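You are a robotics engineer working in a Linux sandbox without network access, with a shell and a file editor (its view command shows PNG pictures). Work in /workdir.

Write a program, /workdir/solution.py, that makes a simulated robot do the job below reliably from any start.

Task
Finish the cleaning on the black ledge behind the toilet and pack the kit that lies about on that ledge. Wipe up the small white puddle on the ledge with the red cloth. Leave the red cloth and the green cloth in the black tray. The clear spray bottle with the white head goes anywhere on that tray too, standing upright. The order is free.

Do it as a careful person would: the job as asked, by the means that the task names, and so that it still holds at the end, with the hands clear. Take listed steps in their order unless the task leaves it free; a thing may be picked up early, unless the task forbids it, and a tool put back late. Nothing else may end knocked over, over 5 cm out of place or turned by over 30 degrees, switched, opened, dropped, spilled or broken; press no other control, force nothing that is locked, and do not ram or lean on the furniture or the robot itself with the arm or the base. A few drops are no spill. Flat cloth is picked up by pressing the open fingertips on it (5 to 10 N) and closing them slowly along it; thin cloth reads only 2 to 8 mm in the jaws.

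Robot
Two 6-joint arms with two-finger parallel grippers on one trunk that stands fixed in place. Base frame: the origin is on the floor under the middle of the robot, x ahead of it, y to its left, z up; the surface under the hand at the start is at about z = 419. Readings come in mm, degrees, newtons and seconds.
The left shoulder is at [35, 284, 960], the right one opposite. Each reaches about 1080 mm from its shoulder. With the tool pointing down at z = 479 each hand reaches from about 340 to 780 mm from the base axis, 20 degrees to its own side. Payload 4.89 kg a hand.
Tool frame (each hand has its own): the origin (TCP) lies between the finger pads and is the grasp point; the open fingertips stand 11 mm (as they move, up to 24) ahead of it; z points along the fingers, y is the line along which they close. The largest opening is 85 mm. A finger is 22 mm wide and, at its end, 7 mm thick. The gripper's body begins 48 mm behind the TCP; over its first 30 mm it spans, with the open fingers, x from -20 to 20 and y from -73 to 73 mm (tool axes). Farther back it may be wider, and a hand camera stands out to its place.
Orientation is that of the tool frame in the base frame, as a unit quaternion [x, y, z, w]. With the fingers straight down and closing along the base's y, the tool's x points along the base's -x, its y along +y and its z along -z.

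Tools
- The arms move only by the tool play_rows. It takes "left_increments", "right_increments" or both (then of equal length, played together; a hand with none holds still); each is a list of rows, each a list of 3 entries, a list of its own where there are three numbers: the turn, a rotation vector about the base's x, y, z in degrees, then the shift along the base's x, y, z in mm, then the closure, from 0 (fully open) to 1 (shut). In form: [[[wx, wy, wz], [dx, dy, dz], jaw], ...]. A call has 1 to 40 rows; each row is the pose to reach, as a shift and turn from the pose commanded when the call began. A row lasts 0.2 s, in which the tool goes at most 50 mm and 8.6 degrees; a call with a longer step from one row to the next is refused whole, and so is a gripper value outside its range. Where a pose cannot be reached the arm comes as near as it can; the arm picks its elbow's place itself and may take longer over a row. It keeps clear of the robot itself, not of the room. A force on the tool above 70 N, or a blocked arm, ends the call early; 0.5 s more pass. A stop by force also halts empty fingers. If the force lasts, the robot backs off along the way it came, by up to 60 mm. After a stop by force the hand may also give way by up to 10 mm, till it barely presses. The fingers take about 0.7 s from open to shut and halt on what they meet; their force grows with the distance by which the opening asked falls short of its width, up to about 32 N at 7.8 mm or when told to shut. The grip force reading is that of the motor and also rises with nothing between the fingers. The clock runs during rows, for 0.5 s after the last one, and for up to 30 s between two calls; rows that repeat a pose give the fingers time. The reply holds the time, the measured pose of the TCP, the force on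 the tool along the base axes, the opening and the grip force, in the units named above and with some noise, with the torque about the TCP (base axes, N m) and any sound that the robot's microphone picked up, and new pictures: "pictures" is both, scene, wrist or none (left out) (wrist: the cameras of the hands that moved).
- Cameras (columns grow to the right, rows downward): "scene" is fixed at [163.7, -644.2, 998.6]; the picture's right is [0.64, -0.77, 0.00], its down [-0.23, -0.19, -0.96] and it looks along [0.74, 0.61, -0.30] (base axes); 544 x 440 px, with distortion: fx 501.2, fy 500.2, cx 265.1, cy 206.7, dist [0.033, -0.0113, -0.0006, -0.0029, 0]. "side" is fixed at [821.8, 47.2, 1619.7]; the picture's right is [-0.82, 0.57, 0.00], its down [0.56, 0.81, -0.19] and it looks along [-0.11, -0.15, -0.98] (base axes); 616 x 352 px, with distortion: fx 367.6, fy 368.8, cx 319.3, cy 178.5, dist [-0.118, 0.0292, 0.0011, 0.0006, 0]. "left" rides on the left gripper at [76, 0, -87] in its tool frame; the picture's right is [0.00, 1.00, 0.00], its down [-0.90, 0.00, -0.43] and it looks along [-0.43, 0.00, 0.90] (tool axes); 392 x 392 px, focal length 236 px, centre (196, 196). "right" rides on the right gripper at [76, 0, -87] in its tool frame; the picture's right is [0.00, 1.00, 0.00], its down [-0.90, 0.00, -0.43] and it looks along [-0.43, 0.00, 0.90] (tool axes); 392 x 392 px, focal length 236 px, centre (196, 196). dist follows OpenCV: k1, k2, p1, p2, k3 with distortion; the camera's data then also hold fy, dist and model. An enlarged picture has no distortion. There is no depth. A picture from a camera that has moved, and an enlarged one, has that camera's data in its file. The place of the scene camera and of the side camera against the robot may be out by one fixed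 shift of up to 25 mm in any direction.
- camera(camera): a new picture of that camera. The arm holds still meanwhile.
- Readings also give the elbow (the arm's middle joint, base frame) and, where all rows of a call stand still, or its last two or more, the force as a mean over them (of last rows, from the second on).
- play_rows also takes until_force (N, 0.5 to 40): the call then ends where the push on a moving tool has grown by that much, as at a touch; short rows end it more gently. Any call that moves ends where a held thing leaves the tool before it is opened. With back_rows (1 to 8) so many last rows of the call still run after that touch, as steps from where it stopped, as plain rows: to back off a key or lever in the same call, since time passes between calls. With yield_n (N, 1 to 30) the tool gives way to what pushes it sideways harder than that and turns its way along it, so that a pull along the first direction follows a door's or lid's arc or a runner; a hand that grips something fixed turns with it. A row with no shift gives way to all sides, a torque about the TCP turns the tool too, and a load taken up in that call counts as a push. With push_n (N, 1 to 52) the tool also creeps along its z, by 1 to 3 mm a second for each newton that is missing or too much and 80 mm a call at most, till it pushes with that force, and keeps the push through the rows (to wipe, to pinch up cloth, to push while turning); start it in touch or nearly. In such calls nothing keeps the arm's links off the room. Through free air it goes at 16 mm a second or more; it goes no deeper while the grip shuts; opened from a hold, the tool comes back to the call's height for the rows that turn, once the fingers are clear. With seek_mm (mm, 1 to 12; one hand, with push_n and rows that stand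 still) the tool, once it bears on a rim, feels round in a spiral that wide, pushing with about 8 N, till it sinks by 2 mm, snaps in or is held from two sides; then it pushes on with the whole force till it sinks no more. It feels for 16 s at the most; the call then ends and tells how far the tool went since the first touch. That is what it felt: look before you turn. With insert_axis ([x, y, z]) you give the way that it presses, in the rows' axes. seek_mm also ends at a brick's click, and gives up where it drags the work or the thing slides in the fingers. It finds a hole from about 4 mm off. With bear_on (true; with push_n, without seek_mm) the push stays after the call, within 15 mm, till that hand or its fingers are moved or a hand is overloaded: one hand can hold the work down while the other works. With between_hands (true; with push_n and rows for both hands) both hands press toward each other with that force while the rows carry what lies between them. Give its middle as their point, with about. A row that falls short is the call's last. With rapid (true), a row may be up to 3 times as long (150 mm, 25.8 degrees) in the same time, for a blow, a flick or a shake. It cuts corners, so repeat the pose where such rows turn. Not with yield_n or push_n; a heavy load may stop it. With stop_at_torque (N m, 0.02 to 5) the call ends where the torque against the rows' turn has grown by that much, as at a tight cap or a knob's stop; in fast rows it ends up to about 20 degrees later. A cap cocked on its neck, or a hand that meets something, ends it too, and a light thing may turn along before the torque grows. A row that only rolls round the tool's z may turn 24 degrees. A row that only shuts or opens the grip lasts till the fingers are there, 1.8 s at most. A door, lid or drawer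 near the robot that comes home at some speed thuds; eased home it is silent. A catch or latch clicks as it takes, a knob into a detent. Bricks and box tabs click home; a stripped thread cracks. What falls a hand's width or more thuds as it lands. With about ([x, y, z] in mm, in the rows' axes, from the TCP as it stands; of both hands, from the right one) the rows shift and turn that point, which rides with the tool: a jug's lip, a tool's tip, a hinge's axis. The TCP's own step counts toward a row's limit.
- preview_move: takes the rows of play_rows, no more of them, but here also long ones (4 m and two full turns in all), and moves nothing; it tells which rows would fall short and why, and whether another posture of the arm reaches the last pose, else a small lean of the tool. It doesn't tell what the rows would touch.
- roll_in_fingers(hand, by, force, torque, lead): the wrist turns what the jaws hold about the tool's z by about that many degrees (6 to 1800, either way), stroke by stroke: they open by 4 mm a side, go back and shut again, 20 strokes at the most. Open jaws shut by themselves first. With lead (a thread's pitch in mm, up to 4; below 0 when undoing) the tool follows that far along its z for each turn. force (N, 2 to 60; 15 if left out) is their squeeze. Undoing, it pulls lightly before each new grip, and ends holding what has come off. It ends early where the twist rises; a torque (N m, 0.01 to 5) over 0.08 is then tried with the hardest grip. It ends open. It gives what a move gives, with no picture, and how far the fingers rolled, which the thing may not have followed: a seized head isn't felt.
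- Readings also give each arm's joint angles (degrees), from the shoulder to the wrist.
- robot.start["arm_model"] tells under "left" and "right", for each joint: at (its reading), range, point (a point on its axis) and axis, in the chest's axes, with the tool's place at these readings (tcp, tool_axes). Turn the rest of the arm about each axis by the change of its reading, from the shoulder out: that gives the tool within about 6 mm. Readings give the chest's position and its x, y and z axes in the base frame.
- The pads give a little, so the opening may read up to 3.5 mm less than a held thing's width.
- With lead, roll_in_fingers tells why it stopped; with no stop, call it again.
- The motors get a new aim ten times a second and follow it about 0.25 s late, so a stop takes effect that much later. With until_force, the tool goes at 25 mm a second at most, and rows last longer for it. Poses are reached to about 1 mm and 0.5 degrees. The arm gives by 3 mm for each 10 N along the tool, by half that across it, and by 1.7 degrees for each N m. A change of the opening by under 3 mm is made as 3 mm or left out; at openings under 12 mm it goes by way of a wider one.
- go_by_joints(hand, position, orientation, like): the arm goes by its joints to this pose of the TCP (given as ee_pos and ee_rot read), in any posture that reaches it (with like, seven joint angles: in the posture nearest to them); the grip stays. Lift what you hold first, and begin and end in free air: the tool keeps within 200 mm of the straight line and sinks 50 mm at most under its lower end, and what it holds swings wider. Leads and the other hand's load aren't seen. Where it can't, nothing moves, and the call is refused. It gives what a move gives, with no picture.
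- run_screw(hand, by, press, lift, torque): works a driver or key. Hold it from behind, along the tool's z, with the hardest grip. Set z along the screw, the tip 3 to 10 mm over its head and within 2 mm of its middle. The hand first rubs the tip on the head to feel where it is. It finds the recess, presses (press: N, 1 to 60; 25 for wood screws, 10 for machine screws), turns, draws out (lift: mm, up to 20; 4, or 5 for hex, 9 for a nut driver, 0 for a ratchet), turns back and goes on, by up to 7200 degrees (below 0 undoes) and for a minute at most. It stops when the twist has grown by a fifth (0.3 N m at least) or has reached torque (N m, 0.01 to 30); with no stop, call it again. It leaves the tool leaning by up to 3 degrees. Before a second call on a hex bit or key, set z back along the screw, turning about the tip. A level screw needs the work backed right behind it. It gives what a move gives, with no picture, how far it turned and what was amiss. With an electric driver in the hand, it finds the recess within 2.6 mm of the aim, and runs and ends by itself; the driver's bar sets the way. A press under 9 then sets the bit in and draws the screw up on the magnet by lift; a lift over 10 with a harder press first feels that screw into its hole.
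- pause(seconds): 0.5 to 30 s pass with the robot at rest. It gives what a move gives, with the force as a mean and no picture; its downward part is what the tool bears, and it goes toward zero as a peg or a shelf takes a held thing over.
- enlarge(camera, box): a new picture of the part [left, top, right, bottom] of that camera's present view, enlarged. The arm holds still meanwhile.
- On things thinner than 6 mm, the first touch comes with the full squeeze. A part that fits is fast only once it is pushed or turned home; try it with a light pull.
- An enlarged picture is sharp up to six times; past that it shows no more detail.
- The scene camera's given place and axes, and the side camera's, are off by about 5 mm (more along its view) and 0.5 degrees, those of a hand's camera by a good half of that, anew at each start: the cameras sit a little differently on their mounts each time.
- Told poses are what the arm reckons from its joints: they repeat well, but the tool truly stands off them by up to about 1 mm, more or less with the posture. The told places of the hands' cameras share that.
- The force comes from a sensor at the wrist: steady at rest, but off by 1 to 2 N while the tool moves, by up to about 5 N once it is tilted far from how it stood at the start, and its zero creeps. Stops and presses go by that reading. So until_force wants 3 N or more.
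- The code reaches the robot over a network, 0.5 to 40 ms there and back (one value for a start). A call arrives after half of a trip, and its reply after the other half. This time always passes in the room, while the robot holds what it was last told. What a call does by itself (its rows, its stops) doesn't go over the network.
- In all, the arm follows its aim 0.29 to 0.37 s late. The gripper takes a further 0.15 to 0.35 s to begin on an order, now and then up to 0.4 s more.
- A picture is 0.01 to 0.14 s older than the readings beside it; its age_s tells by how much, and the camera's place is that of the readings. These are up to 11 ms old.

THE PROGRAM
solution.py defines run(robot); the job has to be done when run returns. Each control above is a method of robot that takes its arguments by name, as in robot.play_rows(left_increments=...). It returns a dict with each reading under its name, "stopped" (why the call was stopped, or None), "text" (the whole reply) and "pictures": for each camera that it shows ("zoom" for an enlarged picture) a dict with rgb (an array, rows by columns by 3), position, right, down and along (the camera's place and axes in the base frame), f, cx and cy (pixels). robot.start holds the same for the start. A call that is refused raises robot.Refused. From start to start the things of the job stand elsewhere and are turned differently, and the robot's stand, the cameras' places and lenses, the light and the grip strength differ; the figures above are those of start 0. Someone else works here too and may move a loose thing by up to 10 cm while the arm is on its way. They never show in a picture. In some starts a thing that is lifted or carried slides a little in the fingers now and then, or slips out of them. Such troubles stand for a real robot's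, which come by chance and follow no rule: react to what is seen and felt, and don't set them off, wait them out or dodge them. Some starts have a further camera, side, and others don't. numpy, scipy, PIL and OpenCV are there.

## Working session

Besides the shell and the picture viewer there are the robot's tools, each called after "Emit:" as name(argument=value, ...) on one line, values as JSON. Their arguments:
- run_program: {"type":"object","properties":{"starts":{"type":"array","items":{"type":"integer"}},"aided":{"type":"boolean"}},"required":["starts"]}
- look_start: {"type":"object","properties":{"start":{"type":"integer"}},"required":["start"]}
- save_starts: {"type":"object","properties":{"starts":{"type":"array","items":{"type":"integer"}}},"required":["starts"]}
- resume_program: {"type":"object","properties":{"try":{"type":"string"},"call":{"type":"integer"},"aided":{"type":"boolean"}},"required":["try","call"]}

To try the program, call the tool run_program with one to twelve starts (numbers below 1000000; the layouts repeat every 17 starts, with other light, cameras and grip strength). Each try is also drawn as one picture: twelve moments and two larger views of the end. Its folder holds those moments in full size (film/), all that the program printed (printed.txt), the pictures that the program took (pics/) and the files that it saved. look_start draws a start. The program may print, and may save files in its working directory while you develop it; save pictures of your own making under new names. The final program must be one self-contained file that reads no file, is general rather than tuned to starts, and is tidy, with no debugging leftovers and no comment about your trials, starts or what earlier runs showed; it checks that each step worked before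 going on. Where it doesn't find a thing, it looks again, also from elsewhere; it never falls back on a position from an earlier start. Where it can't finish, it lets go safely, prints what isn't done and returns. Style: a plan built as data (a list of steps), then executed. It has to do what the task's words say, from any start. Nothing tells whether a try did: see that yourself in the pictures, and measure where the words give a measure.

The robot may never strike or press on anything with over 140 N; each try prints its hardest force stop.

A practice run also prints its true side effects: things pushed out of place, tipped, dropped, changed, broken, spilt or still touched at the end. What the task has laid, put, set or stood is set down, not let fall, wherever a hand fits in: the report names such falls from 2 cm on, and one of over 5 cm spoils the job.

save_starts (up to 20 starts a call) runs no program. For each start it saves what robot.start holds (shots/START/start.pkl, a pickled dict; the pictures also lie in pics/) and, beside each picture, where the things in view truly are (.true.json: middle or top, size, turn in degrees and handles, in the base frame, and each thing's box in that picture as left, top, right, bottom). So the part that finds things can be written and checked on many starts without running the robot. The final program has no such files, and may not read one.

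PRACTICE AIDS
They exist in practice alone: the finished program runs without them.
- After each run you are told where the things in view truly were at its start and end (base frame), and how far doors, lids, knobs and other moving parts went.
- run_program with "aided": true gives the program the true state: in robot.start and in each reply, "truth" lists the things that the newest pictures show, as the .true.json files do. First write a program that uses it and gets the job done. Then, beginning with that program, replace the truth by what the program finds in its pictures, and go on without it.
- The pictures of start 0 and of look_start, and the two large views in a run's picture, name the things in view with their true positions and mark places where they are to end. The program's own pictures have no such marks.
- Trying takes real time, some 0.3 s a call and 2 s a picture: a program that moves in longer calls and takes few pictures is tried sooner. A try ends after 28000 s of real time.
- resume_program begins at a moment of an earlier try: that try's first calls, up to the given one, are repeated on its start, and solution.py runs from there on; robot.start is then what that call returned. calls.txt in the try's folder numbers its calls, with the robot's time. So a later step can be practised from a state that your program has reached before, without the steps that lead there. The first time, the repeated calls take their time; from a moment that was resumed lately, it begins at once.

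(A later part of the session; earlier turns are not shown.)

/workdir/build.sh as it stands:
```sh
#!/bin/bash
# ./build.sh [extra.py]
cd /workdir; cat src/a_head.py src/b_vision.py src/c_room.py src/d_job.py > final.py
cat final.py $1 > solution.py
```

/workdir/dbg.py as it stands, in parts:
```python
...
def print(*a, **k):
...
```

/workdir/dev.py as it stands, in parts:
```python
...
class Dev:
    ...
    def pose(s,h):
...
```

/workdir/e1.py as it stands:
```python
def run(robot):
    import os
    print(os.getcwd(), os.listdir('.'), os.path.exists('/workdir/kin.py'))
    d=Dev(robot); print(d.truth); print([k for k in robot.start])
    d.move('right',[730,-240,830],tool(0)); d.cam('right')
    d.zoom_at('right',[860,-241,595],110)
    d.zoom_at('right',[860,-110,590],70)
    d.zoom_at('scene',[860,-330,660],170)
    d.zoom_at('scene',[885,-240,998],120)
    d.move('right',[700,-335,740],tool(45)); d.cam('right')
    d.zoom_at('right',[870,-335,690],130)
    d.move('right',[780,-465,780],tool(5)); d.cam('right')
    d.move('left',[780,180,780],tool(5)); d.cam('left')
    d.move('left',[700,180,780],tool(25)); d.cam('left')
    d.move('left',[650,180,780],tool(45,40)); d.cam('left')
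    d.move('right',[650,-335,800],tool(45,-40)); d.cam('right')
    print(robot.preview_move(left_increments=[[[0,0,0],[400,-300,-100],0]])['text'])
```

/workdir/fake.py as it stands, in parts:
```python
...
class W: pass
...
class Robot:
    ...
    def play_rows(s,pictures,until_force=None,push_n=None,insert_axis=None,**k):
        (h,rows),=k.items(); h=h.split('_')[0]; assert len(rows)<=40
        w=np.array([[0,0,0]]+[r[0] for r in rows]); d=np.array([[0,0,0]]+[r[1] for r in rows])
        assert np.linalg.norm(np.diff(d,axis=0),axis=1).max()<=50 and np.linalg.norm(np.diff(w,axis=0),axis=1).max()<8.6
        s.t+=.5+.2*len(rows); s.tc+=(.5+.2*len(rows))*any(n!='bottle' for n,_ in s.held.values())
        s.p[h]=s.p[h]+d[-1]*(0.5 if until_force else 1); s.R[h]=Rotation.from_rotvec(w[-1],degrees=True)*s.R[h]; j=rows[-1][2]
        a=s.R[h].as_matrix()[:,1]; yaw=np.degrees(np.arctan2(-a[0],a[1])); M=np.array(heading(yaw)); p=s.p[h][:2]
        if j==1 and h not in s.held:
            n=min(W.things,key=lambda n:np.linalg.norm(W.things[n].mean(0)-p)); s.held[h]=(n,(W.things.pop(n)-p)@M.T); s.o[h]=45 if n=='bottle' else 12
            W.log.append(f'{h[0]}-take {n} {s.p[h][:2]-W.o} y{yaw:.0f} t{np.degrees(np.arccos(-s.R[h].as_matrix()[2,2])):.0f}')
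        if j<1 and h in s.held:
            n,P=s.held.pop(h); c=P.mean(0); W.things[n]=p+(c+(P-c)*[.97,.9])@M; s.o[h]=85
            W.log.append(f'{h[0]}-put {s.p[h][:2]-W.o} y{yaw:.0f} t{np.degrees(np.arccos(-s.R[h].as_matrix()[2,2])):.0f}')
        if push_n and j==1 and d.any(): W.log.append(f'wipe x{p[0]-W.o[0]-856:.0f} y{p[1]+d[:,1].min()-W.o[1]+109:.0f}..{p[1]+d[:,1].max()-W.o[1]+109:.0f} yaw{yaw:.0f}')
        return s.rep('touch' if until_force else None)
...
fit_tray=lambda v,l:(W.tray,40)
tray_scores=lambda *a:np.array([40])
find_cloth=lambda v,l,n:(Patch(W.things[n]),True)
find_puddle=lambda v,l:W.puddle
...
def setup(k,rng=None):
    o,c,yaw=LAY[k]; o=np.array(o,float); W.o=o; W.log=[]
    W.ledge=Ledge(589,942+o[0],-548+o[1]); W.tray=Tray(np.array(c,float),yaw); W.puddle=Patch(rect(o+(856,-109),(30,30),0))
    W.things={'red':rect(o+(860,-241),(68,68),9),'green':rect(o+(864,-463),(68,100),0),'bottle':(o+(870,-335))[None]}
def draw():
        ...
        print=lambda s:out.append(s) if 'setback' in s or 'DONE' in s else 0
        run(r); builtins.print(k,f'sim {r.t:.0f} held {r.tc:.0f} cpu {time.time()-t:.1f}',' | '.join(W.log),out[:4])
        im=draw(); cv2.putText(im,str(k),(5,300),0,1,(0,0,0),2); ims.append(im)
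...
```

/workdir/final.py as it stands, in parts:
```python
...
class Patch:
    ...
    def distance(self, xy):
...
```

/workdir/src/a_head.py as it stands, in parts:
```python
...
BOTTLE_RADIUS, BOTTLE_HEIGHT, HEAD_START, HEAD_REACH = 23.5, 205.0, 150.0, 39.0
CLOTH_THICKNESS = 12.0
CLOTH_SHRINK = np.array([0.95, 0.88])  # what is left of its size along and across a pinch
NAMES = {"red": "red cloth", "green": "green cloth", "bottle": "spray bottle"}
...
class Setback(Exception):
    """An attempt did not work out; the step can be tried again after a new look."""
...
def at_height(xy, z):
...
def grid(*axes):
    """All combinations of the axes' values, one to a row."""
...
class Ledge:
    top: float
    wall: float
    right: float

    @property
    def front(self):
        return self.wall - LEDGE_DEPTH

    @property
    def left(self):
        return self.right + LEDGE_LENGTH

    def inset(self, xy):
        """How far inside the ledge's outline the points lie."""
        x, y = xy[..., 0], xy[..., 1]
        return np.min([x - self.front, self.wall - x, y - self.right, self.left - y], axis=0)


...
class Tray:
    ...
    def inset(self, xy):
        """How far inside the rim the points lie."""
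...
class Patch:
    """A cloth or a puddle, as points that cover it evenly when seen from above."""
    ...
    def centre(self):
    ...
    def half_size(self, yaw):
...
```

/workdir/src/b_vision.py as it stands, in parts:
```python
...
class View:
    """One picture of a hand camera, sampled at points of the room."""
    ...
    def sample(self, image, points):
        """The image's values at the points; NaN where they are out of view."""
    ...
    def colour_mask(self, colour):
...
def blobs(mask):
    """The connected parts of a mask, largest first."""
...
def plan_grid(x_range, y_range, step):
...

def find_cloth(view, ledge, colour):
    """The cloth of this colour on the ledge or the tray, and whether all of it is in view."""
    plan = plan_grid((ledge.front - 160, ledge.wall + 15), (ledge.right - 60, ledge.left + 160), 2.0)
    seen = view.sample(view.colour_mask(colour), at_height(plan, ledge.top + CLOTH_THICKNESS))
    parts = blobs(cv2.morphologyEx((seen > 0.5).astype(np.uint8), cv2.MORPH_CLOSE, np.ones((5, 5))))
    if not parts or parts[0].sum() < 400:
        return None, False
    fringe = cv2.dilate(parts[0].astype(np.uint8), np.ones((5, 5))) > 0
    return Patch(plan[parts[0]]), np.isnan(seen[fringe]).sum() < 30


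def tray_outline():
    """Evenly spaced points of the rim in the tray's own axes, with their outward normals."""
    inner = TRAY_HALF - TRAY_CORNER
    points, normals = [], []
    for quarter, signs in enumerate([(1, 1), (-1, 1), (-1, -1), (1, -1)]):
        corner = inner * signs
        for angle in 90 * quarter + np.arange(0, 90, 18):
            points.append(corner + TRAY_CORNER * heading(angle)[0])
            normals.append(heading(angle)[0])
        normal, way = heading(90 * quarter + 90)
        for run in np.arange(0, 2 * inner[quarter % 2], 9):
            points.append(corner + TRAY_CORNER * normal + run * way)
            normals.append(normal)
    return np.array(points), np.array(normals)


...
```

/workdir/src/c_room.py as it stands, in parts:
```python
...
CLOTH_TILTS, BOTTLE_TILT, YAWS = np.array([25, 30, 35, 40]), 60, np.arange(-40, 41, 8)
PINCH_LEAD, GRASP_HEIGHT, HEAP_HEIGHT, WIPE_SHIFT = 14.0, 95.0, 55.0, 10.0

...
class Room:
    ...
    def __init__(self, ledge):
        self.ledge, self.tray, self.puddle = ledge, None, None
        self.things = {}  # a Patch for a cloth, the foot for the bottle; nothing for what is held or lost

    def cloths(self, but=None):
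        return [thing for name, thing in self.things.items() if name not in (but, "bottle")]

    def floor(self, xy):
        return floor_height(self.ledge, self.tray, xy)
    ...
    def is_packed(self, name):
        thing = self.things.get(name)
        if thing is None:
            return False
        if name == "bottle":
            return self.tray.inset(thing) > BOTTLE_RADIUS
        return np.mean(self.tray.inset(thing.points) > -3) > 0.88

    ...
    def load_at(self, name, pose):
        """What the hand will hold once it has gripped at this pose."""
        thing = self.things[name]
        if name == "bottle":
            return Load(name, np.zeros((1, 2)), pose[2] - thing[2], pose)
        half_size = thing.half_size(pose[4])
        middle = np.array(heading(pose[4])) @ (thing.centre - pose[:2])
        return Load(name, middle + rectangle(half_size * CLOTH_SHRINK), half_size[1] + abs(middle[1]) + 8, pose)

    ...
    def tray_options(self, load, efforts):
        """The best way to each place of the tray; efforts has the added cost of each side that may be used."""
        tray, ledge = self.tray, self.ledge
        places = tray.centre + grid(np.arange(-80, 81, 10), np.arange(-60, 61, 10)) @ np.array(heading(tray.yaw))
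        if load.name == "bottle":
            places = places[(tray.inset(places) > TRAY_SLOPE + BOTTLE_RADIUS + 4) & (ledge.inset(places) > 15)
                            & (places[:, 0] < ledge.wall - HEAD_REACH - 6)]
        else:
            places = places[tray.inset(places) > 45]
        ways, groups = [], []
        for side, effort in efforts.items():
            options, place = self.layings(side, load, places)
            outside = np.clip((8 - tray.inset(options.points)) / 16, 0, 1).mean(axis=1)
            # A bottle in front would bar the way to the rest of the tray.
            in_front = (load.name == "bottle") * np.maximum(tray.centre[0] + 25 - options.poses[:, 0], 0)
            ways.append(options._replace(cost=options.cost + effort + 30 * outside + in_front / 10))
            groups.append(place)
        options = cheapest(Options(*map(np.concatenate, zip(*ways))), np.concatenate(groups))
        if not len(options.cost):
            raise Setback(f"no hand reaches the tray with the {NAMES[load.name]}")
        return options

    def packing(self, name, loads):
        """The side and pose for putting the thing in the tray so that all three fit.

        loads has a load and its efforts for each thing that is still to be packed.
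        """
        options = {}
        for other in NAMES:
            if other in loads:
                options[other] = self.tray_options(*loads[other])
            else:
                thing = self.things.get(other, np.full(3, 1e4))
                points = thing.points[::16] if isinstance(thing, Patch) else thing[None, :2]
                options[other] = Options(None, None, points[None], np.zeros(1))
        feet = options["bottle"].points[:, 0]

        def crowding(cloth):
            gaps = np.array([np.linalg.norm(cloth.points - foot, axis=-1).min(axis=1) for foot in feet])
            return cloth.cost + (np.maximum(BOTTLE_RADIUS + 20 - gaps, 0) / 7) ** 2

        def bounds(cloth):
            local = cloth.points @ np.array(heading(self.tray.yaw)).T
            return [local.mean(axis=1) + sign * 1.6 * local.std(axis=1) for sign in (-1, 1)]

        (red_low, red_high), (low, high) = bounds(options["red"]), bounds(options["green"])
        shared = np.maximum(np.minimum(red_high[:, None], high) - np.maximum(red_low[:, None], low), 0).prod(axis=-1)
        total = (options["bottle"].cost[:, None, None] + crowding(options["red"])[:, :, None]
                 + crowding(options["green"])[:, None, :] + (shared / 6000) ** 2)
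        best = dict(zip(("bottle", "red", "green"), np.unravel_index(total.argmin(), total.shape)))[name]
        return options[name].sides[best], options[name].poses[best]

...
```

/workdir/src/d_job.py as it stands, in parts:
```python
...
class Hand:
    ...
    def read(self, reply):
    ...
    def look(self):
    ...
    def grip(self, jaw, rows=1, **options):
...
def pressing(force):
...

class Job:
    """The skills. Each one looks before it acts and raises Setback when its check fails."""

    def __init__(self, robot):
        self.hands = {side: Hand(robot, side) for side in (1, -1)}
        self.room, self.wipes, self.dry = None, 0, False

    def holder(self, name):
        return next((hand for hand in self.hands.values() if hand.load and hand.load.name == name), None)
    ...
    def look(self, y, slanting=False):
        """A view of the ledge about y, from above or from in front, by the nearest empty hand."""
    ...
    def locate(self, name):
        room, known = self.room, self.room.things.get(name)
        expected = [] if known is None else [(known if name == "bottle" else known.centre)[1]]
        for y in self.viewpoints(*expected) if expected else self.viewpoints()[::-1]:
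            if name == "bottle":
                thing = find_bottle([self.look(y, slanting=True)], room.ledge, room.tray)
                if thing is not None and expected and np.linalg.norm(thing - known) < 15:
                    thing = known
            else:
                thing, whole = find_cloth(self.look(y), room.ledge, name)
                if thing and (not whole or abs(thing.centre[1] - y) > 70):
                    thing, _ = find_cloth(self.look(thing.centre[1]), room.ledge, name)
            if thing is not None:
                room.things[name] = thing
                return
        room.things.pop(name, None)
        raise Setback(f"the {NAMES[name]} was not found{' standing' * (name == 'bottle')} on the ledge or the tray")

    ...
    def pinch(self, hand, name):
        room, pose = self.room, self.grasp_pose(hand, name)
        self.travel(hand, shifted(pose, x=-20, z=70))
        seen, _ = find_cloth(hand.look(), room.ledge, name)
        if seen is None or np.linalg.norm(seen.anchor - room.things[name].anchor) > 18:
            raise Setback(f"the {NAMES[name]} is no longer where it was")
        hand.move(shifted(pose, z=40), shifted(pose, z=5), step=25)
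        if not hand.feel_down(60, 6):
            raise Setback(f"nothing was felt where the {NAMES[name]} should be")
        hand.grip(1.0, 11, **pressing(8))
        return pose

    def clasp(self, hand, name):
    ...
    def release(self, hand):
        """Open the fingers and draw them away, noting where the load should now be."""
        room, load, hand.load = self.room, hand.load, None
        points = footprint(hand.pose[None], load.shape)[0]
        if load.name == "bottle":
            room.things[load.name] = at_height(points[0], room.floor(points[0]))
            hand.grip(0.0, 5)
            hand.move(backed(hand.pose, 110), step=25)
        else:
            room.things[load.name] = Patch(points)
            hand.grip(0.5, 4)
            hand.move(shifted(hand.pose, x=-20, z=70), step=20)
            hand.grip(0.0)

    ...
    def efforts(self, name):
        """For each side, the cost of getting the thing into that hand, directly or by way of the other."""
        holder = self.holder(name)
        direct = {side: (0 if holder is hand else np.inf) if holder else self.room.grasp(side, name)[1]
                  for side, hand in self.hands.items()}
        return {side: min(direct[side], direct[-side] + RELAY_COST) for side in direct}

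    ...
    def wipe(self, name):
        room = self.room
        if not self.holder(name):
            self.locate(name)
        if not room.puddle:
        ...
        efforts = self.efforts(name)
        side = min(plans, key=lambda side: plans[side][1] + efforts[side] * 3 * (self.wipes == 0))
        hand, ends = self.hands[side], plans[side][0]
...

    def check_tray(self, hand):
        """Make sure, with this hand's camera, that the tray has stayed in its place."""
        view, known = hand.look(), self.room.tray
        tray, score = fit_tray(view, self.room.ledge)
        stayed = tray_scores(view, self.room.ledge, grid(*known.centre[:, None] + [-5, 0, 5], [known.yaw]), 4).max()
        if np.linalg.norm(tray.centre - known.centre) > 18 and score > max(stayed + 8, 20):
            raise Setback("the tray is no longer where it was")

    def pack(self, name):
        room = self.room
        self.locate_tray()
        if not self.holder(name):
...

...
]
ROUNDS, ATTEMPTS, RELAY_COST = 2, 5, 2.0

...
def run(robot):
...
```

View /workdir/v/a.png

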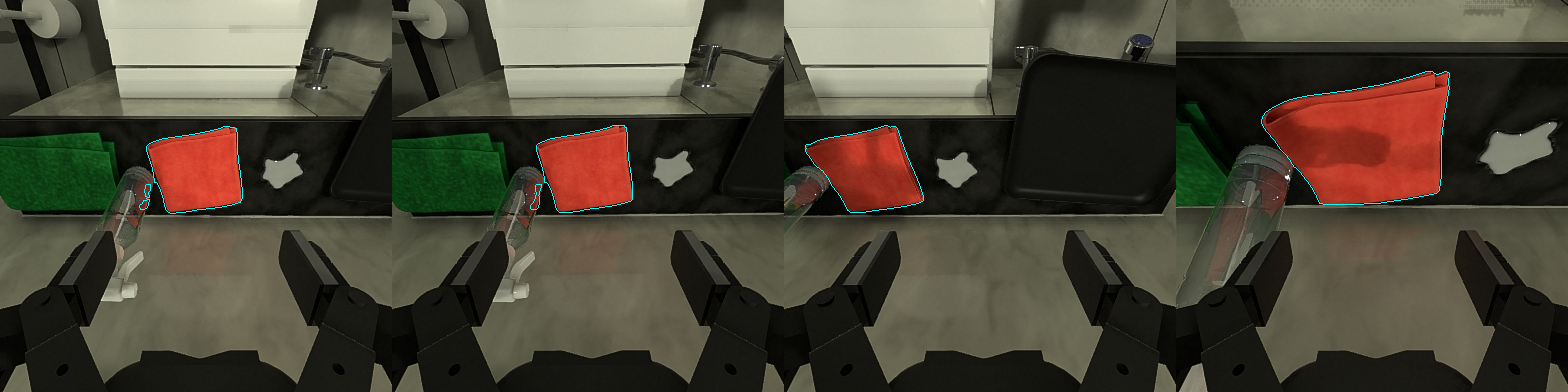

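```bash
cd /workdir && python3 - <<'E'
p='src/b_vision.py'; s=open(p).read()
a=s.index('def find_cloth'); b=s.index('def tray_outline')
s=s[:a]+'''def find_cloth(view, ledge, colour, height):
    """The cloth of this colour and height on the ledge or the tray, and whether all of it is in view."""
    plan = plan_grid((ledge.front - 160, ledge.wall + 15), (ledge.right - 60, ledge.left + 160), 2.0)
    mask = view.colour_mask(colour)
    seen = np.minimum(*(view.sample(mask, at_height(plan, ledge.top + z)) for z in (CLOTH_THICKNESS, height)))
    # The opening takes off the streaks of colour that show in the clear bottle.
    solid = cv2.morphologyEx((seen > 0.5).astype(np.uint8), cv2.MORPH_CLOSE, np.ones((3, 3)))
    parts = blobs(cv2.morphologyEx(solid, cv2.MORPH_OPEN, cv2.getStructuringElement(cv2.MORPH_ELLIPSE, (9, 9))))
    if not parts or parts[0].sum() < 300:
        return None, False
    fringe = cv2.dilate(parts[0].astype(np.uint8), np.ones((5, 5))) > 0
    return Patch(plan[parts[0]]), np.isnan(seen[fringe]).sum() < 30


'''+s[b:]
open(p,'w').write(s)
p='src/a_head.py'; s=open(p).read()
s=s.replace('np.array([0.95, 0.88])','np.array([1.0, 0.8])')
s=s.replace('CLOTH_THICKNESS = 12.0','CLOTH_THICKNESS, HEAP_EDGE, HEAP_HEIGHT = 12.0, 35.0, 55.0  # folded flat; once pinched, at its end and its top')
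s=s.replace('''    @property
    def yaw(self):''','''    @property
    def area(self):
        return cv2.contourArea(cv2.convexHull(self.points.astype(np.float32)))

    @property
    def yaw(self):''')
open(p,'w').write(s)
p='src/c_room.py'; s=open(p).read()
s=s.replace('PINCH_LEAD, GRASP_HEIGHT, HEAP_HEIGHT, WIPE_SHIFT = 14.0, 95.0, 55.0, 10.0','PINCH_LEAD, GRASP_HEIGHT, WIPE_SHIFT = 14.0, 95.0, 10.0')
s=s.replace('np.mean(self.tray.inset(thing.points) > -3) > 0.88','np.mean(self.tray.inset(thing.points) < -3) < min(1600 / thing.area, 0.4)')
s=s.replace('(shared / 6000) ** 2','(shared / 2500) ** 2')
s=s.replace('''        self.things = {}  # a Patch for a cloth, the foot for the bottle; nothing for what is held or lost
''','''        self.things = {}  # a Patch for a cloth, the foot for the bottle; nothing for what is held or lost
        self.heights = {"red": CLOTH_THICKNESS, "green": CLOTH_THICKNESS}

    def see_cloth(self, view, name):
        return find_cloth(view, self.ledge, name, self.heights[name])
''')
open(p,'w').write(s)
p='src/d_job.py'; s=open(p).read()
s=s.replace('find_cloth(self.look(y), room.ledge, name)','room.see_cloth(self.look(y), name)').replace('find_cloth(self.look(thing.centre[1]), room.ledge, name)','room.see_cloth(self.look(thing.centre[1]), name)').replace('find_cloth(hand.look(), room.ledge, name)','room.see_cloth(hand.look(), name)')
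s=s.replace('''            room.things[load.name] = Patch(points)
''','''            room.things[load.name], room.heights[load.name] = Patch(points), HEAP_EDGE
''')
a=s.index('    def check_tray'); b=s.index('    def pack(')
s=s[:a]+'''    def check_tray(self, hand):
        """Make sure, with this hand's camera, that the tray has stayed in its place."""
        view, known, before = hand.look(), self.room.tray, self.glimpse
        self.glimpse, score = fit_tray(view, self.room.ledge)
        stayed = tray_scores(view, self.room.ledge, grid(*known.centre[:, None] + [-8, 0, 8], [known.yaw]), 4).max()
        # What was glimpsed from the side before has been checked from above since.
        is_new = all(np.linalg.norm(self.glimpse.centre - tray.centre) > 20 for tray in (known, before) if tray)
        if is_new and score > stayed + 5:
            raise Setback("the tray is no longer where it was")

'''+s[b:]
s=s.replace('self.room, self.wipes, self.dry = None, 0, False','self.room, self.glimpse, self.wipes, self.dry = None, None, 0, False')
open(p,'w').write(s)
E
sed -i 's/^find_cloth=lambda v,l,n:/find_cloth=lambda v,l,n,h:/; s/\[.97,.9\]/[1,.8]/' fake.py
cat > t10.py <<'E'
import glob,pickle,sys
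exec(''.join(open(f'src/{n}.py').read() for n in('a_head','b_vision')))
np.set_printoptions(precision=0,suppress=True)
for f,L,c,h,true in [('008_start47/p08',Ledge(589,1043,-598),'red',12,(960,-291)),('008_start47/p14',Ledge(589,1043,-598),'red',35,(932,84)),('008_start34/p15',Ledge(585.6,945,-551),'red',35,(851,230)),('008_start34/p26',Ledge(585.6,945,-551),'green',35,(797,148)),('008_start52/p14',Ledge(589,993,-548),'red',35,(893,117)),('008_start52/p15',Ledge(589,993,-548),'red',35,(893,117))]:
    p,w=find_cloth(View(pickle.load(open(glob.glob(f'runs/{f}*.pkl')[0],'rb'))[0]),L,c,h); print(f,p and (p.centre-true,p.half_size(p.yaw),round(p.area)),w)
E
python3 t10.py;  python3 fake.py | sed 's/y-0/y0/g; s/\[ /[/g; s/\.//g; s/[rl]-take [a-z]* \[[-0-9 ]*\] y[-0-9]* t[0-9]* |//g' | cut -c1-320
```

```text
008_start47/p08 (array([-2., -0.]), array([65., 63.]), 17284) True
008_start47/p14 (array([ 5., -4.]), array([57., 48.]), 9882) True
008_start34/p15 (array([  8., -14.]), array([59., 50.]), 11908) True
008_start34/p26 (array([4., 1.]), array([68., 70.]), 17078) True
008_start52/p14 (array([-4., -7.]), array([58., 51.]), 11600) True
008_start52/p15 (array([-3., -4.]), array([58., 51.]), 11572) True
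0 sim 166 held 55 cpu 38  wipe x-12 y-5249 yaw-0 | r-put [835 -22] y0 t25 |  l-put [847 252] y-8 t25 |  r-put [888  97] y8 t60 |  r-put [779 159] y-16 t25 []
1 sim 165 held 54 cpu 34  wipe x-12 y-5249 yaw-0 | r-put [835 -52] y0 t25 |  l-put [830 227] y-8 t25 |  r-put [862  71] y8 t60 |  r-put [757 139] y-16 t30 []
2 sim 192 held 64 cpu 38  wipe x-12 y-5249 yaw-0 | r-put [835 -52] y0 t25 |  l-put [838 259] y-8 t25 |  r-put [870 141] y8 t60 |  r-put [748 164] y-8 t25 |  l-put [789 220] y32 t30 ['  setback: the green cloth did not end up within the tray']
3 sim 205 held 62 cpu 42  wipe x-12 y-5249 yaw16 | r-put [834 -75] y8 t30 |  l-put [853 118] y0 t25 |  r-put [827 -90] y0 t60 |  l-put [880 208] y0 t60 |  r-put [833 -90] y0 t30 |  l-put [756 192] y0 t25 []
4 sim 168 held 55 cpu 37  wipe x-12 y-5241 yaw0 | r-put [747  75] y40 t25 |  r-put [850  34] y16 t60 |  r-put [843 -120] y0 t25 |  l-put [836 171] y-16 t25 []
5 sim 169 held 54 cpu 35  wipe x-12 y-5249 yaw-0 | r-put [835 -52] y0 t25 |  l-put [844 238] y-8 t25 |  r-put [869  81] y0 t60 |  r-put [767 155] y-24 t25 []
6 sim 204 held 62 cpu 45  wipe x-12 y-5249 yaw16 | r-put [835 -92] y0 t30 |  l-put [858 155] y0 t25 |  r-put [827 -90] y0 t60 |  l-put [890  65] y0 t60 |  r-put [833 -100] y0 t30 |  l-put [756  77] y0 t25 []
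7 sim 189 held 63 cpu 45  wipe x-12 y-5241 yaw-0 | r-put [835 -82] y0 t25 |  l-put [848 187] y0 t25 |  r-put [892  37] y8 t60 |  r-put [779  91] y-16 t25 |  l-put [786  95] y40 t25 ['  setback: the green cloth did not end up within the tray']
8 sim 162 held 53 cpu 36  wipe x-12 y-5232 yaw-0 | r-put [835 -92] y0 t25 |  l-put [839 184] y-8 t25 |  r-put [889  21] y0 t60 |  r-put [780  82] y-16 t25 []
9 sim 168 held 54 cpu 39  wipe x-12 y-5249 yaw-0 | r-put [742 104] y40 t25 |  r-put [852  56] y0 t60 |  r-put [843 -100] y0 t25 |  l-put [836 195] y-16 t25 []
10 sim 187 held 62 cpu 45  wipe x-12 y-5241 yaw-0 | r-put [835 -82] y0 t25 |  l-put [847 189] y-8 t25 |  r-put [882  33] y16 t60 |  r-put [764  88] y-8 t25 |  l-put [797  86] y-24 t25 ['  setback: the green cloth did not end up within the tray']
11 sim 184 held 53 cpu 38  wipe x-12 y-5249 yaw0 | r-put [835 -102] y0 t25 |  l-put [842  55] y8 t25 |  r-put [827 -100] y0 t60 |  l-put [880 210] y0 t60 |  r-put [785 133] y32 t35 []
13 sim 163 held 52 cpu 36  wipe x-24 y-5224 yaw-0 | r-put [805 -62] y0 t25 |  l-put [813 175] y-8 t25 |  r-put [862  12] y0 t60 |  r-put [753  74] y-16 t25 []
14 sim 182 held 53 cpu 38  wipe x-12 y-5249 yaw8 | r-put [835 -82] y0 t30 |  l-put [828  57] y8 t25 |  r-put [827 -70] y0 t60 |  l-put [873 206] y0 t60 |  r-put [767 138] y24 t35 []
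15 sim 173 held 55 cpu 39  wipe x-12 y-5232 yaw-0 | r-put [840 174] y8 t30 |  r-put [893  29] y0 t60 |  r-put [780  83] y-16 t25 |  r-put [791  90] y-40 t25 ['  setback: the green cloth did not end up within the tray']
16 sim 205 held 61 cpu 46  wipe x-24 y-5241 yaw24 | r-put [834 -125] y8 t30 |  l-put [837  46] y8 t25 |  r-put [827 -140] y0 t60 |  l-put [878 201] y0 t60 |  r-put [833 -140] y0 t30 |  l-put [770 137] y24 t25 []
```

View /workdir/v/a.png

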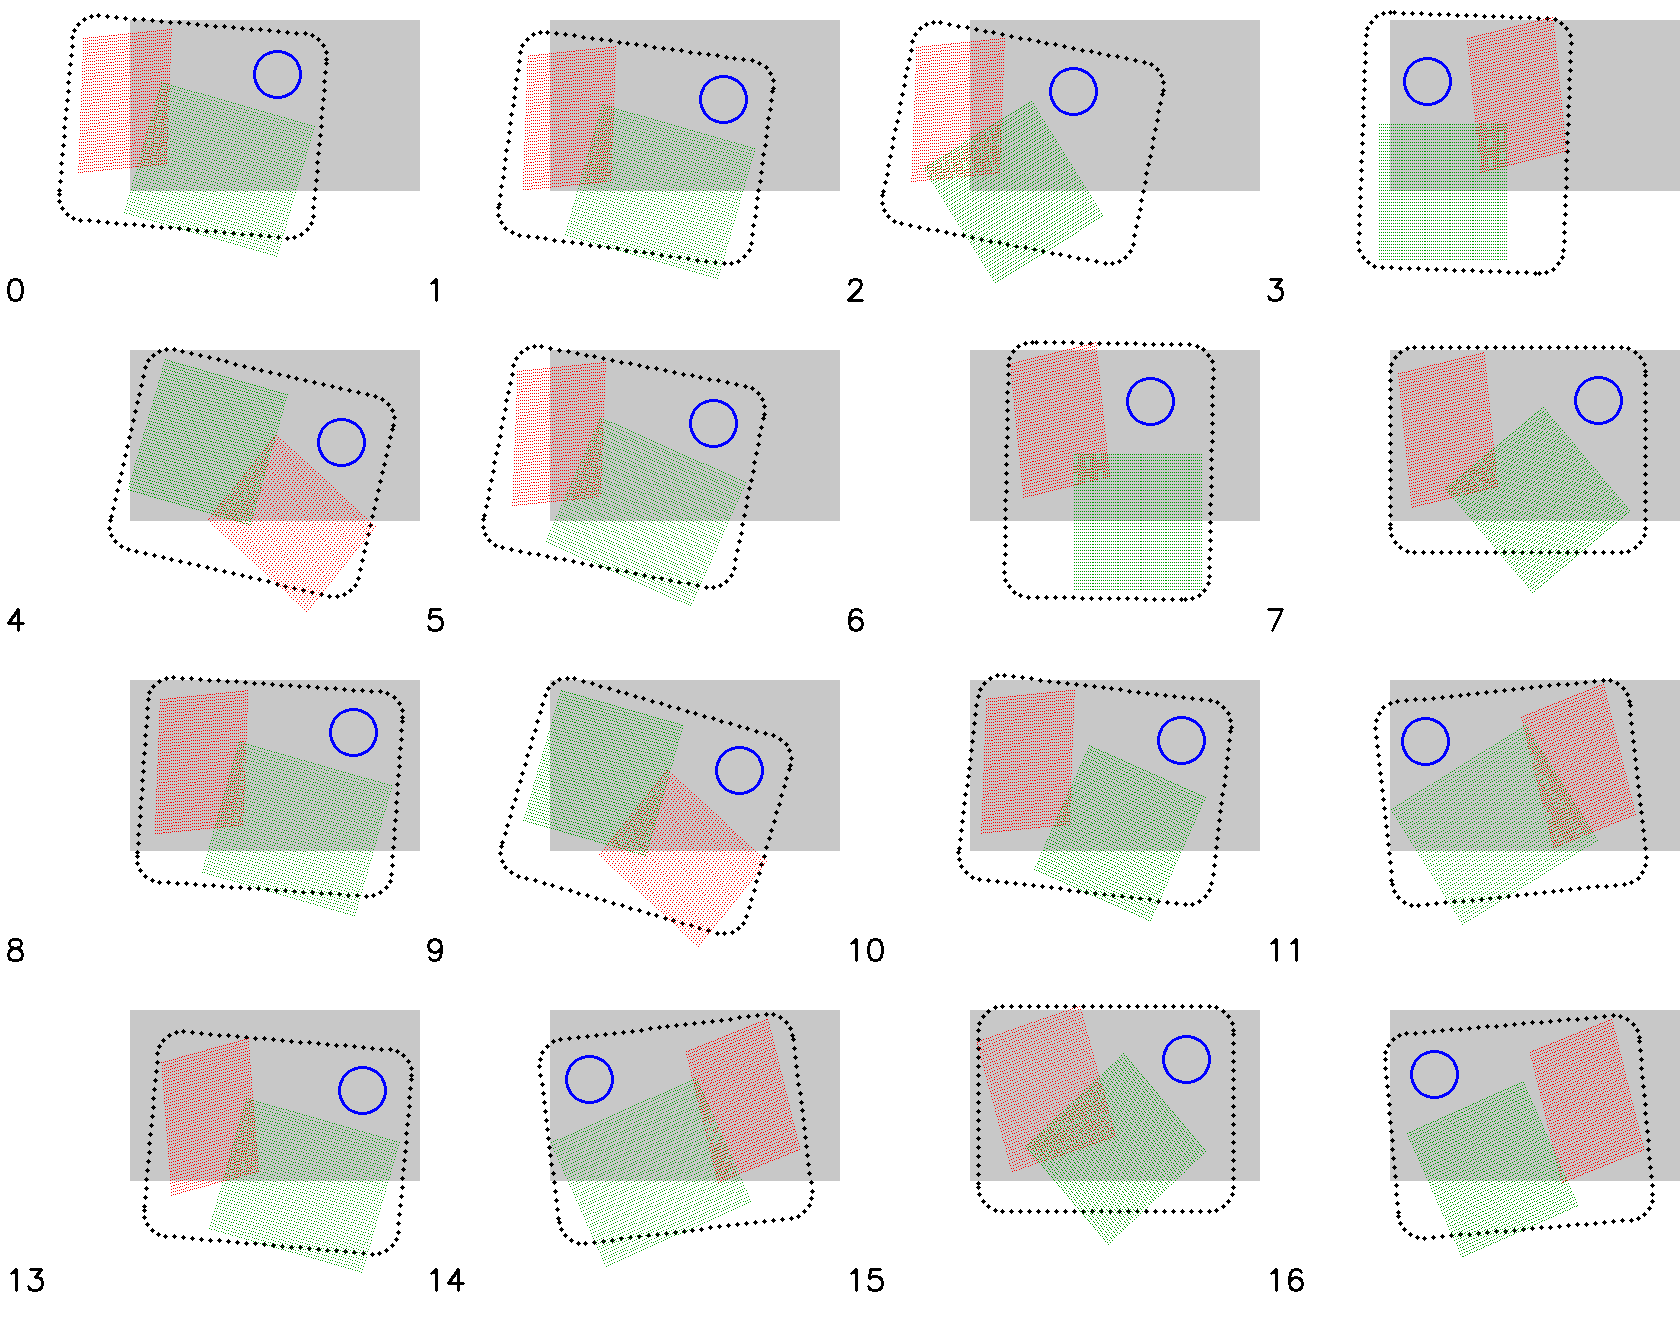

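```bash
cd /workdir && python3 - <<'E'
p='src/c_room.py'; s=open(p).read()
s=s.replace('''        self.heights = {"red": CLOTH_THICKNESS, "green": CLOTH_THICKNESS}
''','''        self.flat_sizes = {}  # for each cloth that has been pinched into a heap, its half size before
''')
s=s.replace('find_cloth(view, self.ledge, name, self.heights[name])','find_cloth(view, self.ledge, name, HEAP_EDGE if name in self.flat_sizes else CLOTH_THICKNESS)')
s=s.replace('''        half_size = thing.half_size(pose[4])
''','''        half_size = np.maximum(thing.half_size(pose[4]), self.flat_sizes.get(name, 0))
''')
s=s.replace('30 * outside','W_OUT * outside').replace('(shared / 2500) ** 2','(np.maximum(shared - W_FREE, 0) / W_OV) ** 2').replace('BOTTLE_RADIUS + 20 - gaps','BOTTLE_RADIUS + 18 - gaps')
open(p,'w').write(s)
p='src/d_job.py'; s=open(p).read()
s=s.replace('''            room.things[load.name], room.heights[load.name] = Patch(points), HEAP_EDGE
''','''            room.things[load.name] = Patch(points)
''')
s=s.replace('''        hand.grip(1.0, 11, **pressing(8))
''','''        hand.grip(1.0, 11, **pressing(8))
        room.flat_sizes.setdefault(name, room.things[name].half_size(pose[4]))
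''')
open(p,'w').write(s)
p='fake.py'; s=open(p).read()
s=s.replace("(c+(P-c)*[1,.8])@M;","(c+(P-c)*([1,.97] if n in W.done else [.97,.8]))@M; W.done.add(n);").replace("W.log=[]","W.log=[]; W.done=set()").replace("(68,68),9)","(64,63),11)").replace("(68,100),0)","(67,97),1)")
s=s.replace("np.set_printoptions","import os\nW_OUT,W_FREE,W_OV=map(float,os.environ.get('WW','80 1500 2500').split())\nnp.set_printoptions",1)
s=s.replace("        run(r); builtins.print(k,","""        run(r); T=W.things; M=[np.mean(W.tray.inset(T[n])<0)*100 for n in('red','green')]+[np.mean(Patch(T['green']).distance(T['red'])<3)*100,(sum('put' in l for l in W.log)-3)*10]; ALL.append(M)
        if 'Q' not in os.environ: builtins.print(k,np.array(M),""").replace("ims=[]\n","ims=[]; ALL=[]\n")
s+="    builtins.print('mean/max outside red, green, overlap, 10*extra puts',np.mean(ALL,0).round(1).tolist(),np.max(ALL,0))\n"
open(p,'w').write(s)
E
(for w in "80 1500 2500" "60 1500 3500"; do echo $w $(Q=1 WW="$w" python3 fake.py); done) & (for w in "120 1000 2500" "80 2500 2500"; do echo $w $(Q=1 WW="$w" python3 fake.py); done); wait
```

```text
80 1500 2500 mean/max outside red, green, overlap, 10*extra puts [1.1, 0.0, 33.5, 12.5] [ 3. 0. 63. 30.]
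120 1000 2500 mean/max outside red, green, overlap, 10*extra puts [0.4, 0.0, 28.6, 13.8] [ 2. 0. 63. 30.]
60 1500 3500 mean/max outside red, green, overlap, 10*extra puts [0.8, 0.0, 45.8, 11.2] [ 2. 0. 65. 30.]
80 2500 2500 mean/max outside red, green, overlap, 10*extra puts [0.8, 0.0, 44.2, 11.9] [ 2. 0. 62. 30.]
```

```bash
cd /workdir && (for w in "50 500 1500" "80 500 1500"; do echo $w $(Q=1 WW="$w" python3 fake.py); done) & (for w in "40 1000 2000" "60 1000 1500"; do echo $w $(cd /workdir; Q=1 WW="$w" python3 fake.py); done); wait; cd /workdir; WW="60 800 1600" python3 fake.py | sed 's/y-0/y0/g; s/\[ /[/g; s/\.//g; s/[rl]-take [a-z]* \[[-0-9 ]*\] y[-0-9]* t[0-9]* |//g; s/wipe[^|]*|//; s/sim.*cpu [0-9]*//' | cut -c1-320
```

```text
50 500 1500 mean/max outside red, green, overlap, 10*extra puts [0.3, 2.2, 17.4, 14.4] [ 2. 4. 33. 30.]
40 1000 2000 mean/max outside red, green, overlap, 10*extra puts [0.4, 1.7, 21.6, 13.8] [ 2. 4. 33. 30.]
60 1000 1500 mean/max outside red, green, overlap, 10*extra puts [0.4, 2.0, 20.4, 14.4] [ 2. 4. 33. 30.]
80 500 1500 mean/max outside red, green, overlap, 10*extra puts [0.2, 0.5, 19.8, 14.4] [ 2. 3. 33. 30.]
0 [0  3 21 10]    r-put [843 -22] y0 t25 |  l-put [846 240] y0 t25 |  r-put [888  97] y8 t60 |  r-put [787 157] y-16 t30 []
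1 [0  3 21 10]    r-put [833 -42] y0 t25 |  l-put [828 218] y-8 t25 |  r-put [862  71] y8 t60 |  r-put [764 137] y-16 t30 []
2 [0  2 16 10]    r-put [843 -52] y0 t25 |  l-put [836 249] y-8 t25 |  r-put [863 102] y0 t60 |  r-put [766 162] y-16 t25 []
3 [0  0 17 30]    r-put [833 -82] y0 t30 |  l-put [857 216] y0 t25 |  r-put [827 -90] y0 t60 |  l-put [877 108] y0 t60 |  r-put [841 -90] y0 t30 |  l-put [755 162] y0 t25 []
4 [2  0 25 10]    r-put [753  80] y40 t25 |  r-put [850  34] y16 t60 |  r-put [841 -120] y0 t25 |  l-put [834 161] y-16 t25 []
5 [0  2 15 10]    r-put [843 -52] y0 t25 |  l-put [843 230] y-16 t25 |  r-put [869  81] y0 t60 |  r-put [772 141] y-16 t25 []
6 [0  0 19 30]    r-put [833 -82] y0 t30 |  l-put [857  73] y0 t25 |  r-put [827 -90] y0 t60 |  l-put [892 165] y0 t60 |  r-put [841 -100] y0 t30 |  l-put [757 117] y0 t25 []
7 [2  0 31 10]    r-put [786  74] y40 t25 |  r-put [892  37] y8 t60 |  r-put [841 -110] y0 t25 |  l-put [848 157] y0 t25 []
8 [0  4 21 10]    r-put [833 -92] y0 t25 |  l-put [846 173] y-8 t25 |  r-put [889  21] y0 t60 |  r-put [787  80] y-16 t25 []
9 [0  2 16 10]    r-put [843 -62] y0 t25 |  l-put [838 205] y-16 t25 |  r-put [860  84] y8 t60 |  r-put [761 123] y-16 t25 []
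10 [0  2 15 10]    r-put [833 -82] y0 t25 |  l-put [845 179] y-8 t25 |  r-put [883  43] y16 t60 |  r-put [781  86] y-8 t30 []
11 [0  2 16 20]    r-put [843 -92] y0 t25 |  l-put [829 184] y8 t25 |  r-put [827 -100] y0 t60 |  l-put [892 100] y0 t60 |  r-put [787  79] y8 t30 []
13 [0  4 22 10]    r-put [810  43] y0 t25 |  r-put [827 -70] y0 t60 |  l-put [876 171] y0 t60 |  r-put [766 130] y8 t25 []
14 [0  2 17 20]    r-put [833 -82] y0 t30 |  l-put [813 186] y8 t25 |  r-put [827 -70] y0 t60 |  l-put [886  97] y0 t60 |  r-put [782  74] y8 t30 []
15 [2  0 33  0]    r-put [787  66] y40 t25 |  r-put [893  29] y0 t60 |  r-put [857 149] y0 t30 []
16 [0  4 20 30]    r-put [833 -132] y0 t30 |  l-put [826 184] y8 t25 |  r-put [827 -140] y0 t60 |  l-put [892  42] y0 t60 |  r-put [841 -140] y0 t30 |  l-put [774  85] y-8 t25 []
mean/max outside red, green, overlap, 10*extra puts [04, 20, 204, 144] [2  4 33 30]
```

View /workdir/v/a.png

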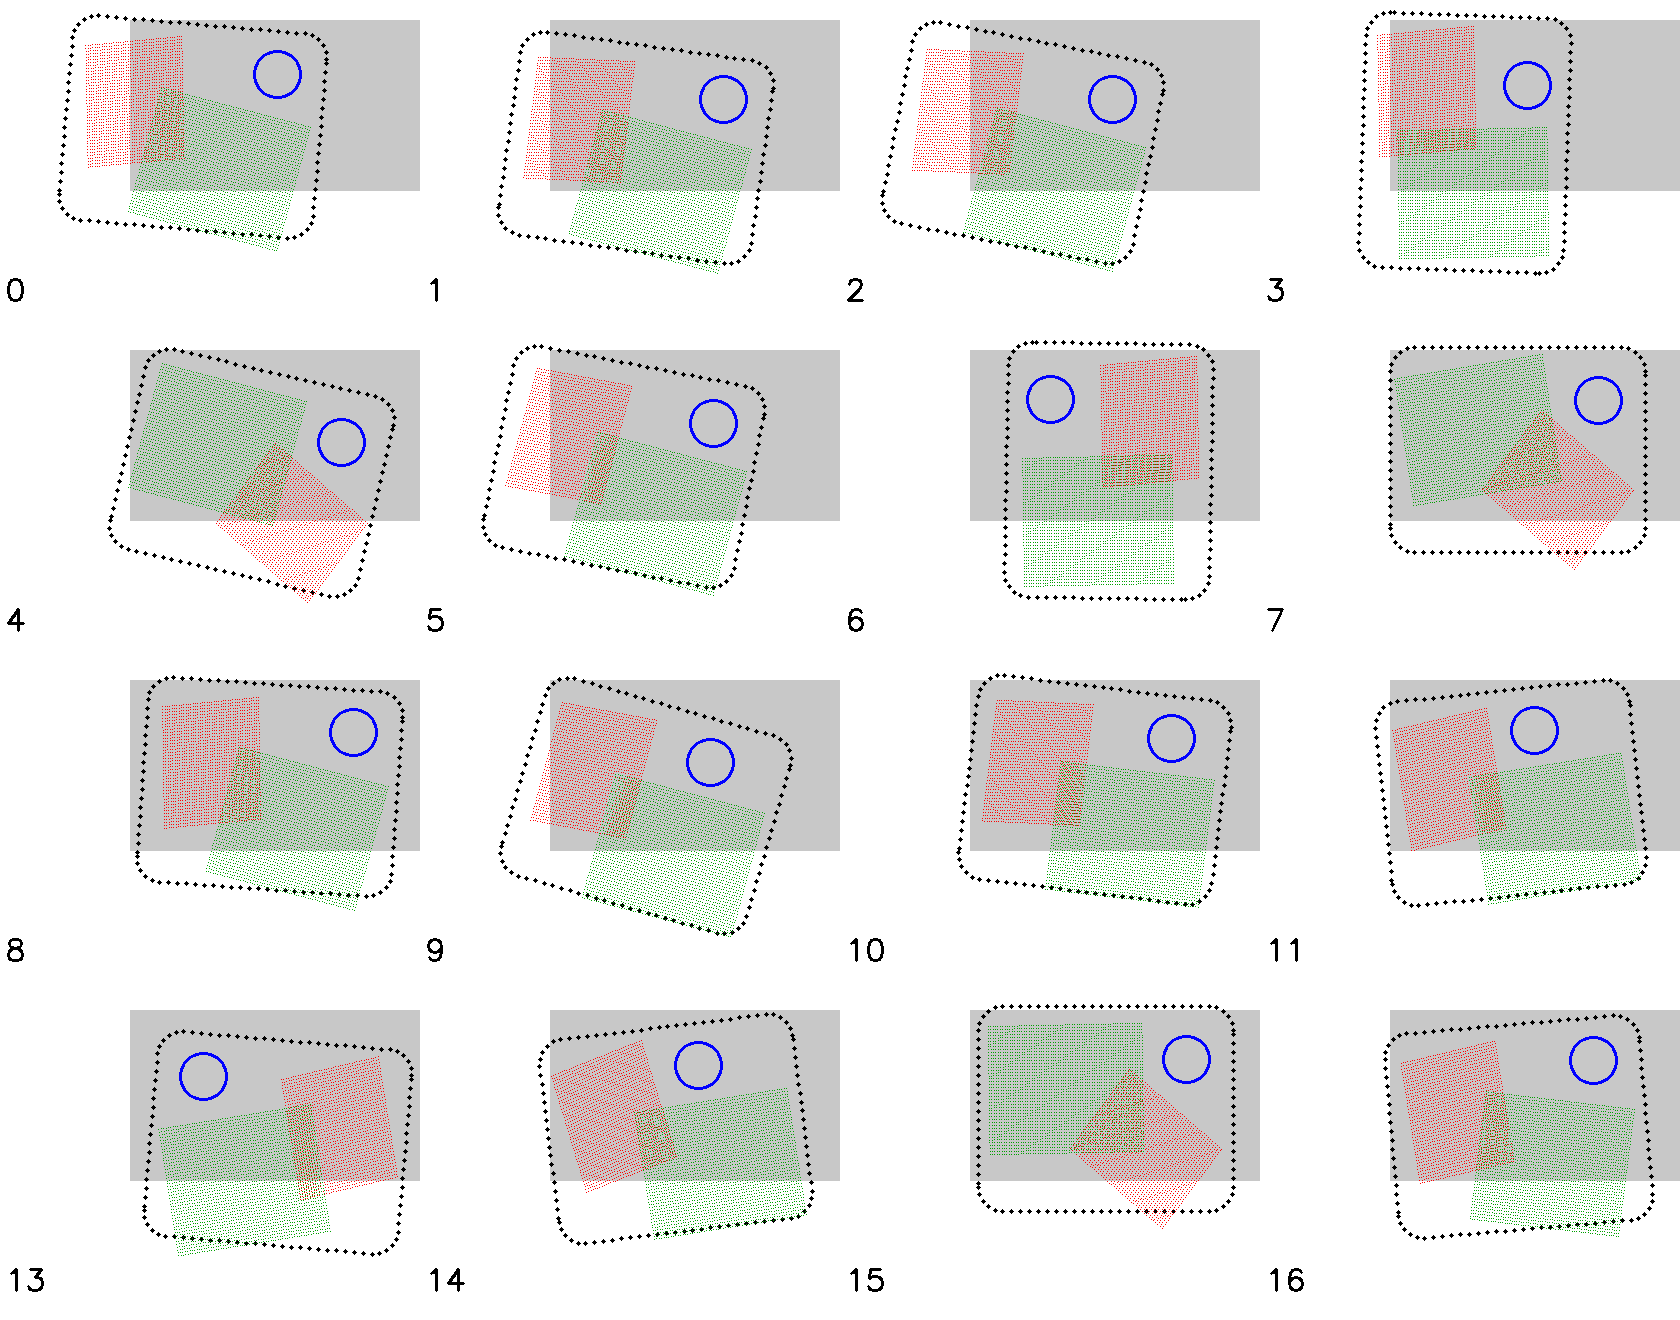

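```bash
cd /workdir && python3 - <<'E'
p='src/c_room.py'; s=open(p).read()
s=s.replace('''            # A bottle in front would bar the way to the rest of the tray.
            in_front = (load.name == "bottle") * np.maximum(tray.centre[0] + 25 - options.poses[:, 0], 0)
            ways.append(options._replace(cost=options.cost + effort + W_OUT * outside + in_front / 10))
''','''            if load.name == "bottle":  # in front it would bar the way to the rest of the tray
                awkward = np.maximum(tray.centre[0] + 25 - options.poses[:, 0], 0) / 10
            else:
                awkward = (((options.poses[:, 4] - tray.yaw + 45) % 90 - 45) / 30) ** 2
            ways.append(options._replace(cost=options.cost + effort + 80 * outside + awkward))
''')
s=s.replace('shared - W_FREE, 0) / W_OV','shared - 1000, 0) / 1800')
open(p,'w').write(s)
p='src/d_job.py'; s=open(p).read()
s=s.replace('direct[-side] + RELAY_COST)','direct[-side] + RELAY_COST[name])').replace('ROUNDS, ATTEMPTS, RELAY_COST = 2, 5, 2.0','ROUNDS, ATTEMPTS = 2, 5').replace('efforts[side] * 3 *','efforts[side] * 2 *')
s=s.replace('''class Job:''','''RELAY_COST = {"red": 3.5, "green": 3.5, "bottle": 7.0}


class Job:''')
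open(p,'w').write(s)
E
python3 fake.py | sed 's/y-0/y0/g; s/\[ /[/g; s/\.//g; s/[rl]-take [a-z]* \[[-0-9 ]*\] y[-0-9]* t[0-9]* |//g; s/wipe[^|]*|//; s/sim.*cpu [0-9]*//' | cut -c1-320; ./build.sh dbg.py
```

```text
0 [0  0 24 10]    r-put [843 -22] y0 t25 |  l-put [846 242] y-8 t25 |  r-put [888  97] y8 t60 |  r-put [797 156] y-8 t25 []
1 [0  0 19 10]    r-put [833 -42] y0 t25 |  l-put [828 218] y-8 t25 |  r-put [866 101] y16 t60 |  r-put [773 124] y-8 t25 []
2 [0  4 28  0]    r-put [814 139] y-8 t30 |  l-put [887 230] y8 t60 |  r-put [778 219] y0 t30 []
3 [0  0 17 30]    r-put [833 -82] y0 t30 |  l-put [857 216] y0 t25 |  r-put [827 -90] y0 t60 |  l-put [877 108] y0 t60 |  r-put [841 -90] y0 t30 |  l-put [755 162] y0 t25 []
4 [2  0 31 10]    r-put [755  90] y40 t25 |  r-put [850  34] y16 t60 |  r-put [841 -120] y0 t25 |  l-put [834 161] y-16 t25 []
5 [0  4 21  0]    r-put [820 118] y-8 t25 |  l-put [895 218] y0 t60 |  r-put [785 208] y0 t30 []
6 [0  0 19 30]    r-put [833 -82] y0 t30 |  l-put [857  73] y0 t25 |  r-put [827 -90] y0 t60 |  l-put [892 165] y0 t60 |  r-put [841 -100] y0 t30 |  l-put [757 117] y0 t25 []
7 [0  3 21 10]    r-put [833 -72] y0 t25 |  l-put [849 185] y0 t25 |  r-put [892  37] y8 t60 |  r-put [796  88] y-8 t25 []
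8 [0  0 19 10]    r-put [833 -92] y0 t25 |  l-put [845 171] y0 t25 |  r-put [889  21] y0 t60 |  r-put [796  68] y-8 t25 []
9 [0  0 19 10]    r-put [843 -62] y0 t25 |  l-put [838 205] y-16 t25 |  r-put [860  84] y8 t60 |  r-put [770 120] y-16 t25 []
10 [0  0 17 10]    r-put [833 -82] y0 t25 |  l-put [845 179] y-8 t25 |  r-put [883  43] y16 t60 |  r-put [791  85] y-8 t30 []
11 [3  0 43 10]    r-put [775  99] y32 t30 |  r-put [867  48] y24 t60 |  r-put [841 -110] y0 t25 |  l-put [831 164] y8 t25 []
13 [0  0 24  0]    r-put [800 165] y0 t35 |  r-put [862  12] y0 t60 |  r-put [770  61] y-8 t25 []
14 [0  0 19 20]    r-put [833 -82] y0 t30 |  l-put [813 186] y8 t25 |  r-put [827 -70] y0 t60 |  l-put [886  97] y0 t60 |  r-put [792  75] y8 t30 []
15 [0  3 29  0]    r-put [848 175] y8 t30 |  r-put [893  29] y0 t60 |  r-put [797  90] y-8 t25 []
16 [0  0 24 30]    r-put [833 -132] y0 t30 |  l-put [836  64] y8 t25 |  r-put [827 -140] y0 t60 |  l-put [878 201] y0 t60 |  r-put [841 -140] y0 t30 |  l-put [779 141] y8 t25 []
mean/max outside red, green, overlap, 10*extra puts [03, 08, 233, 119] [3  4 43 30]
```

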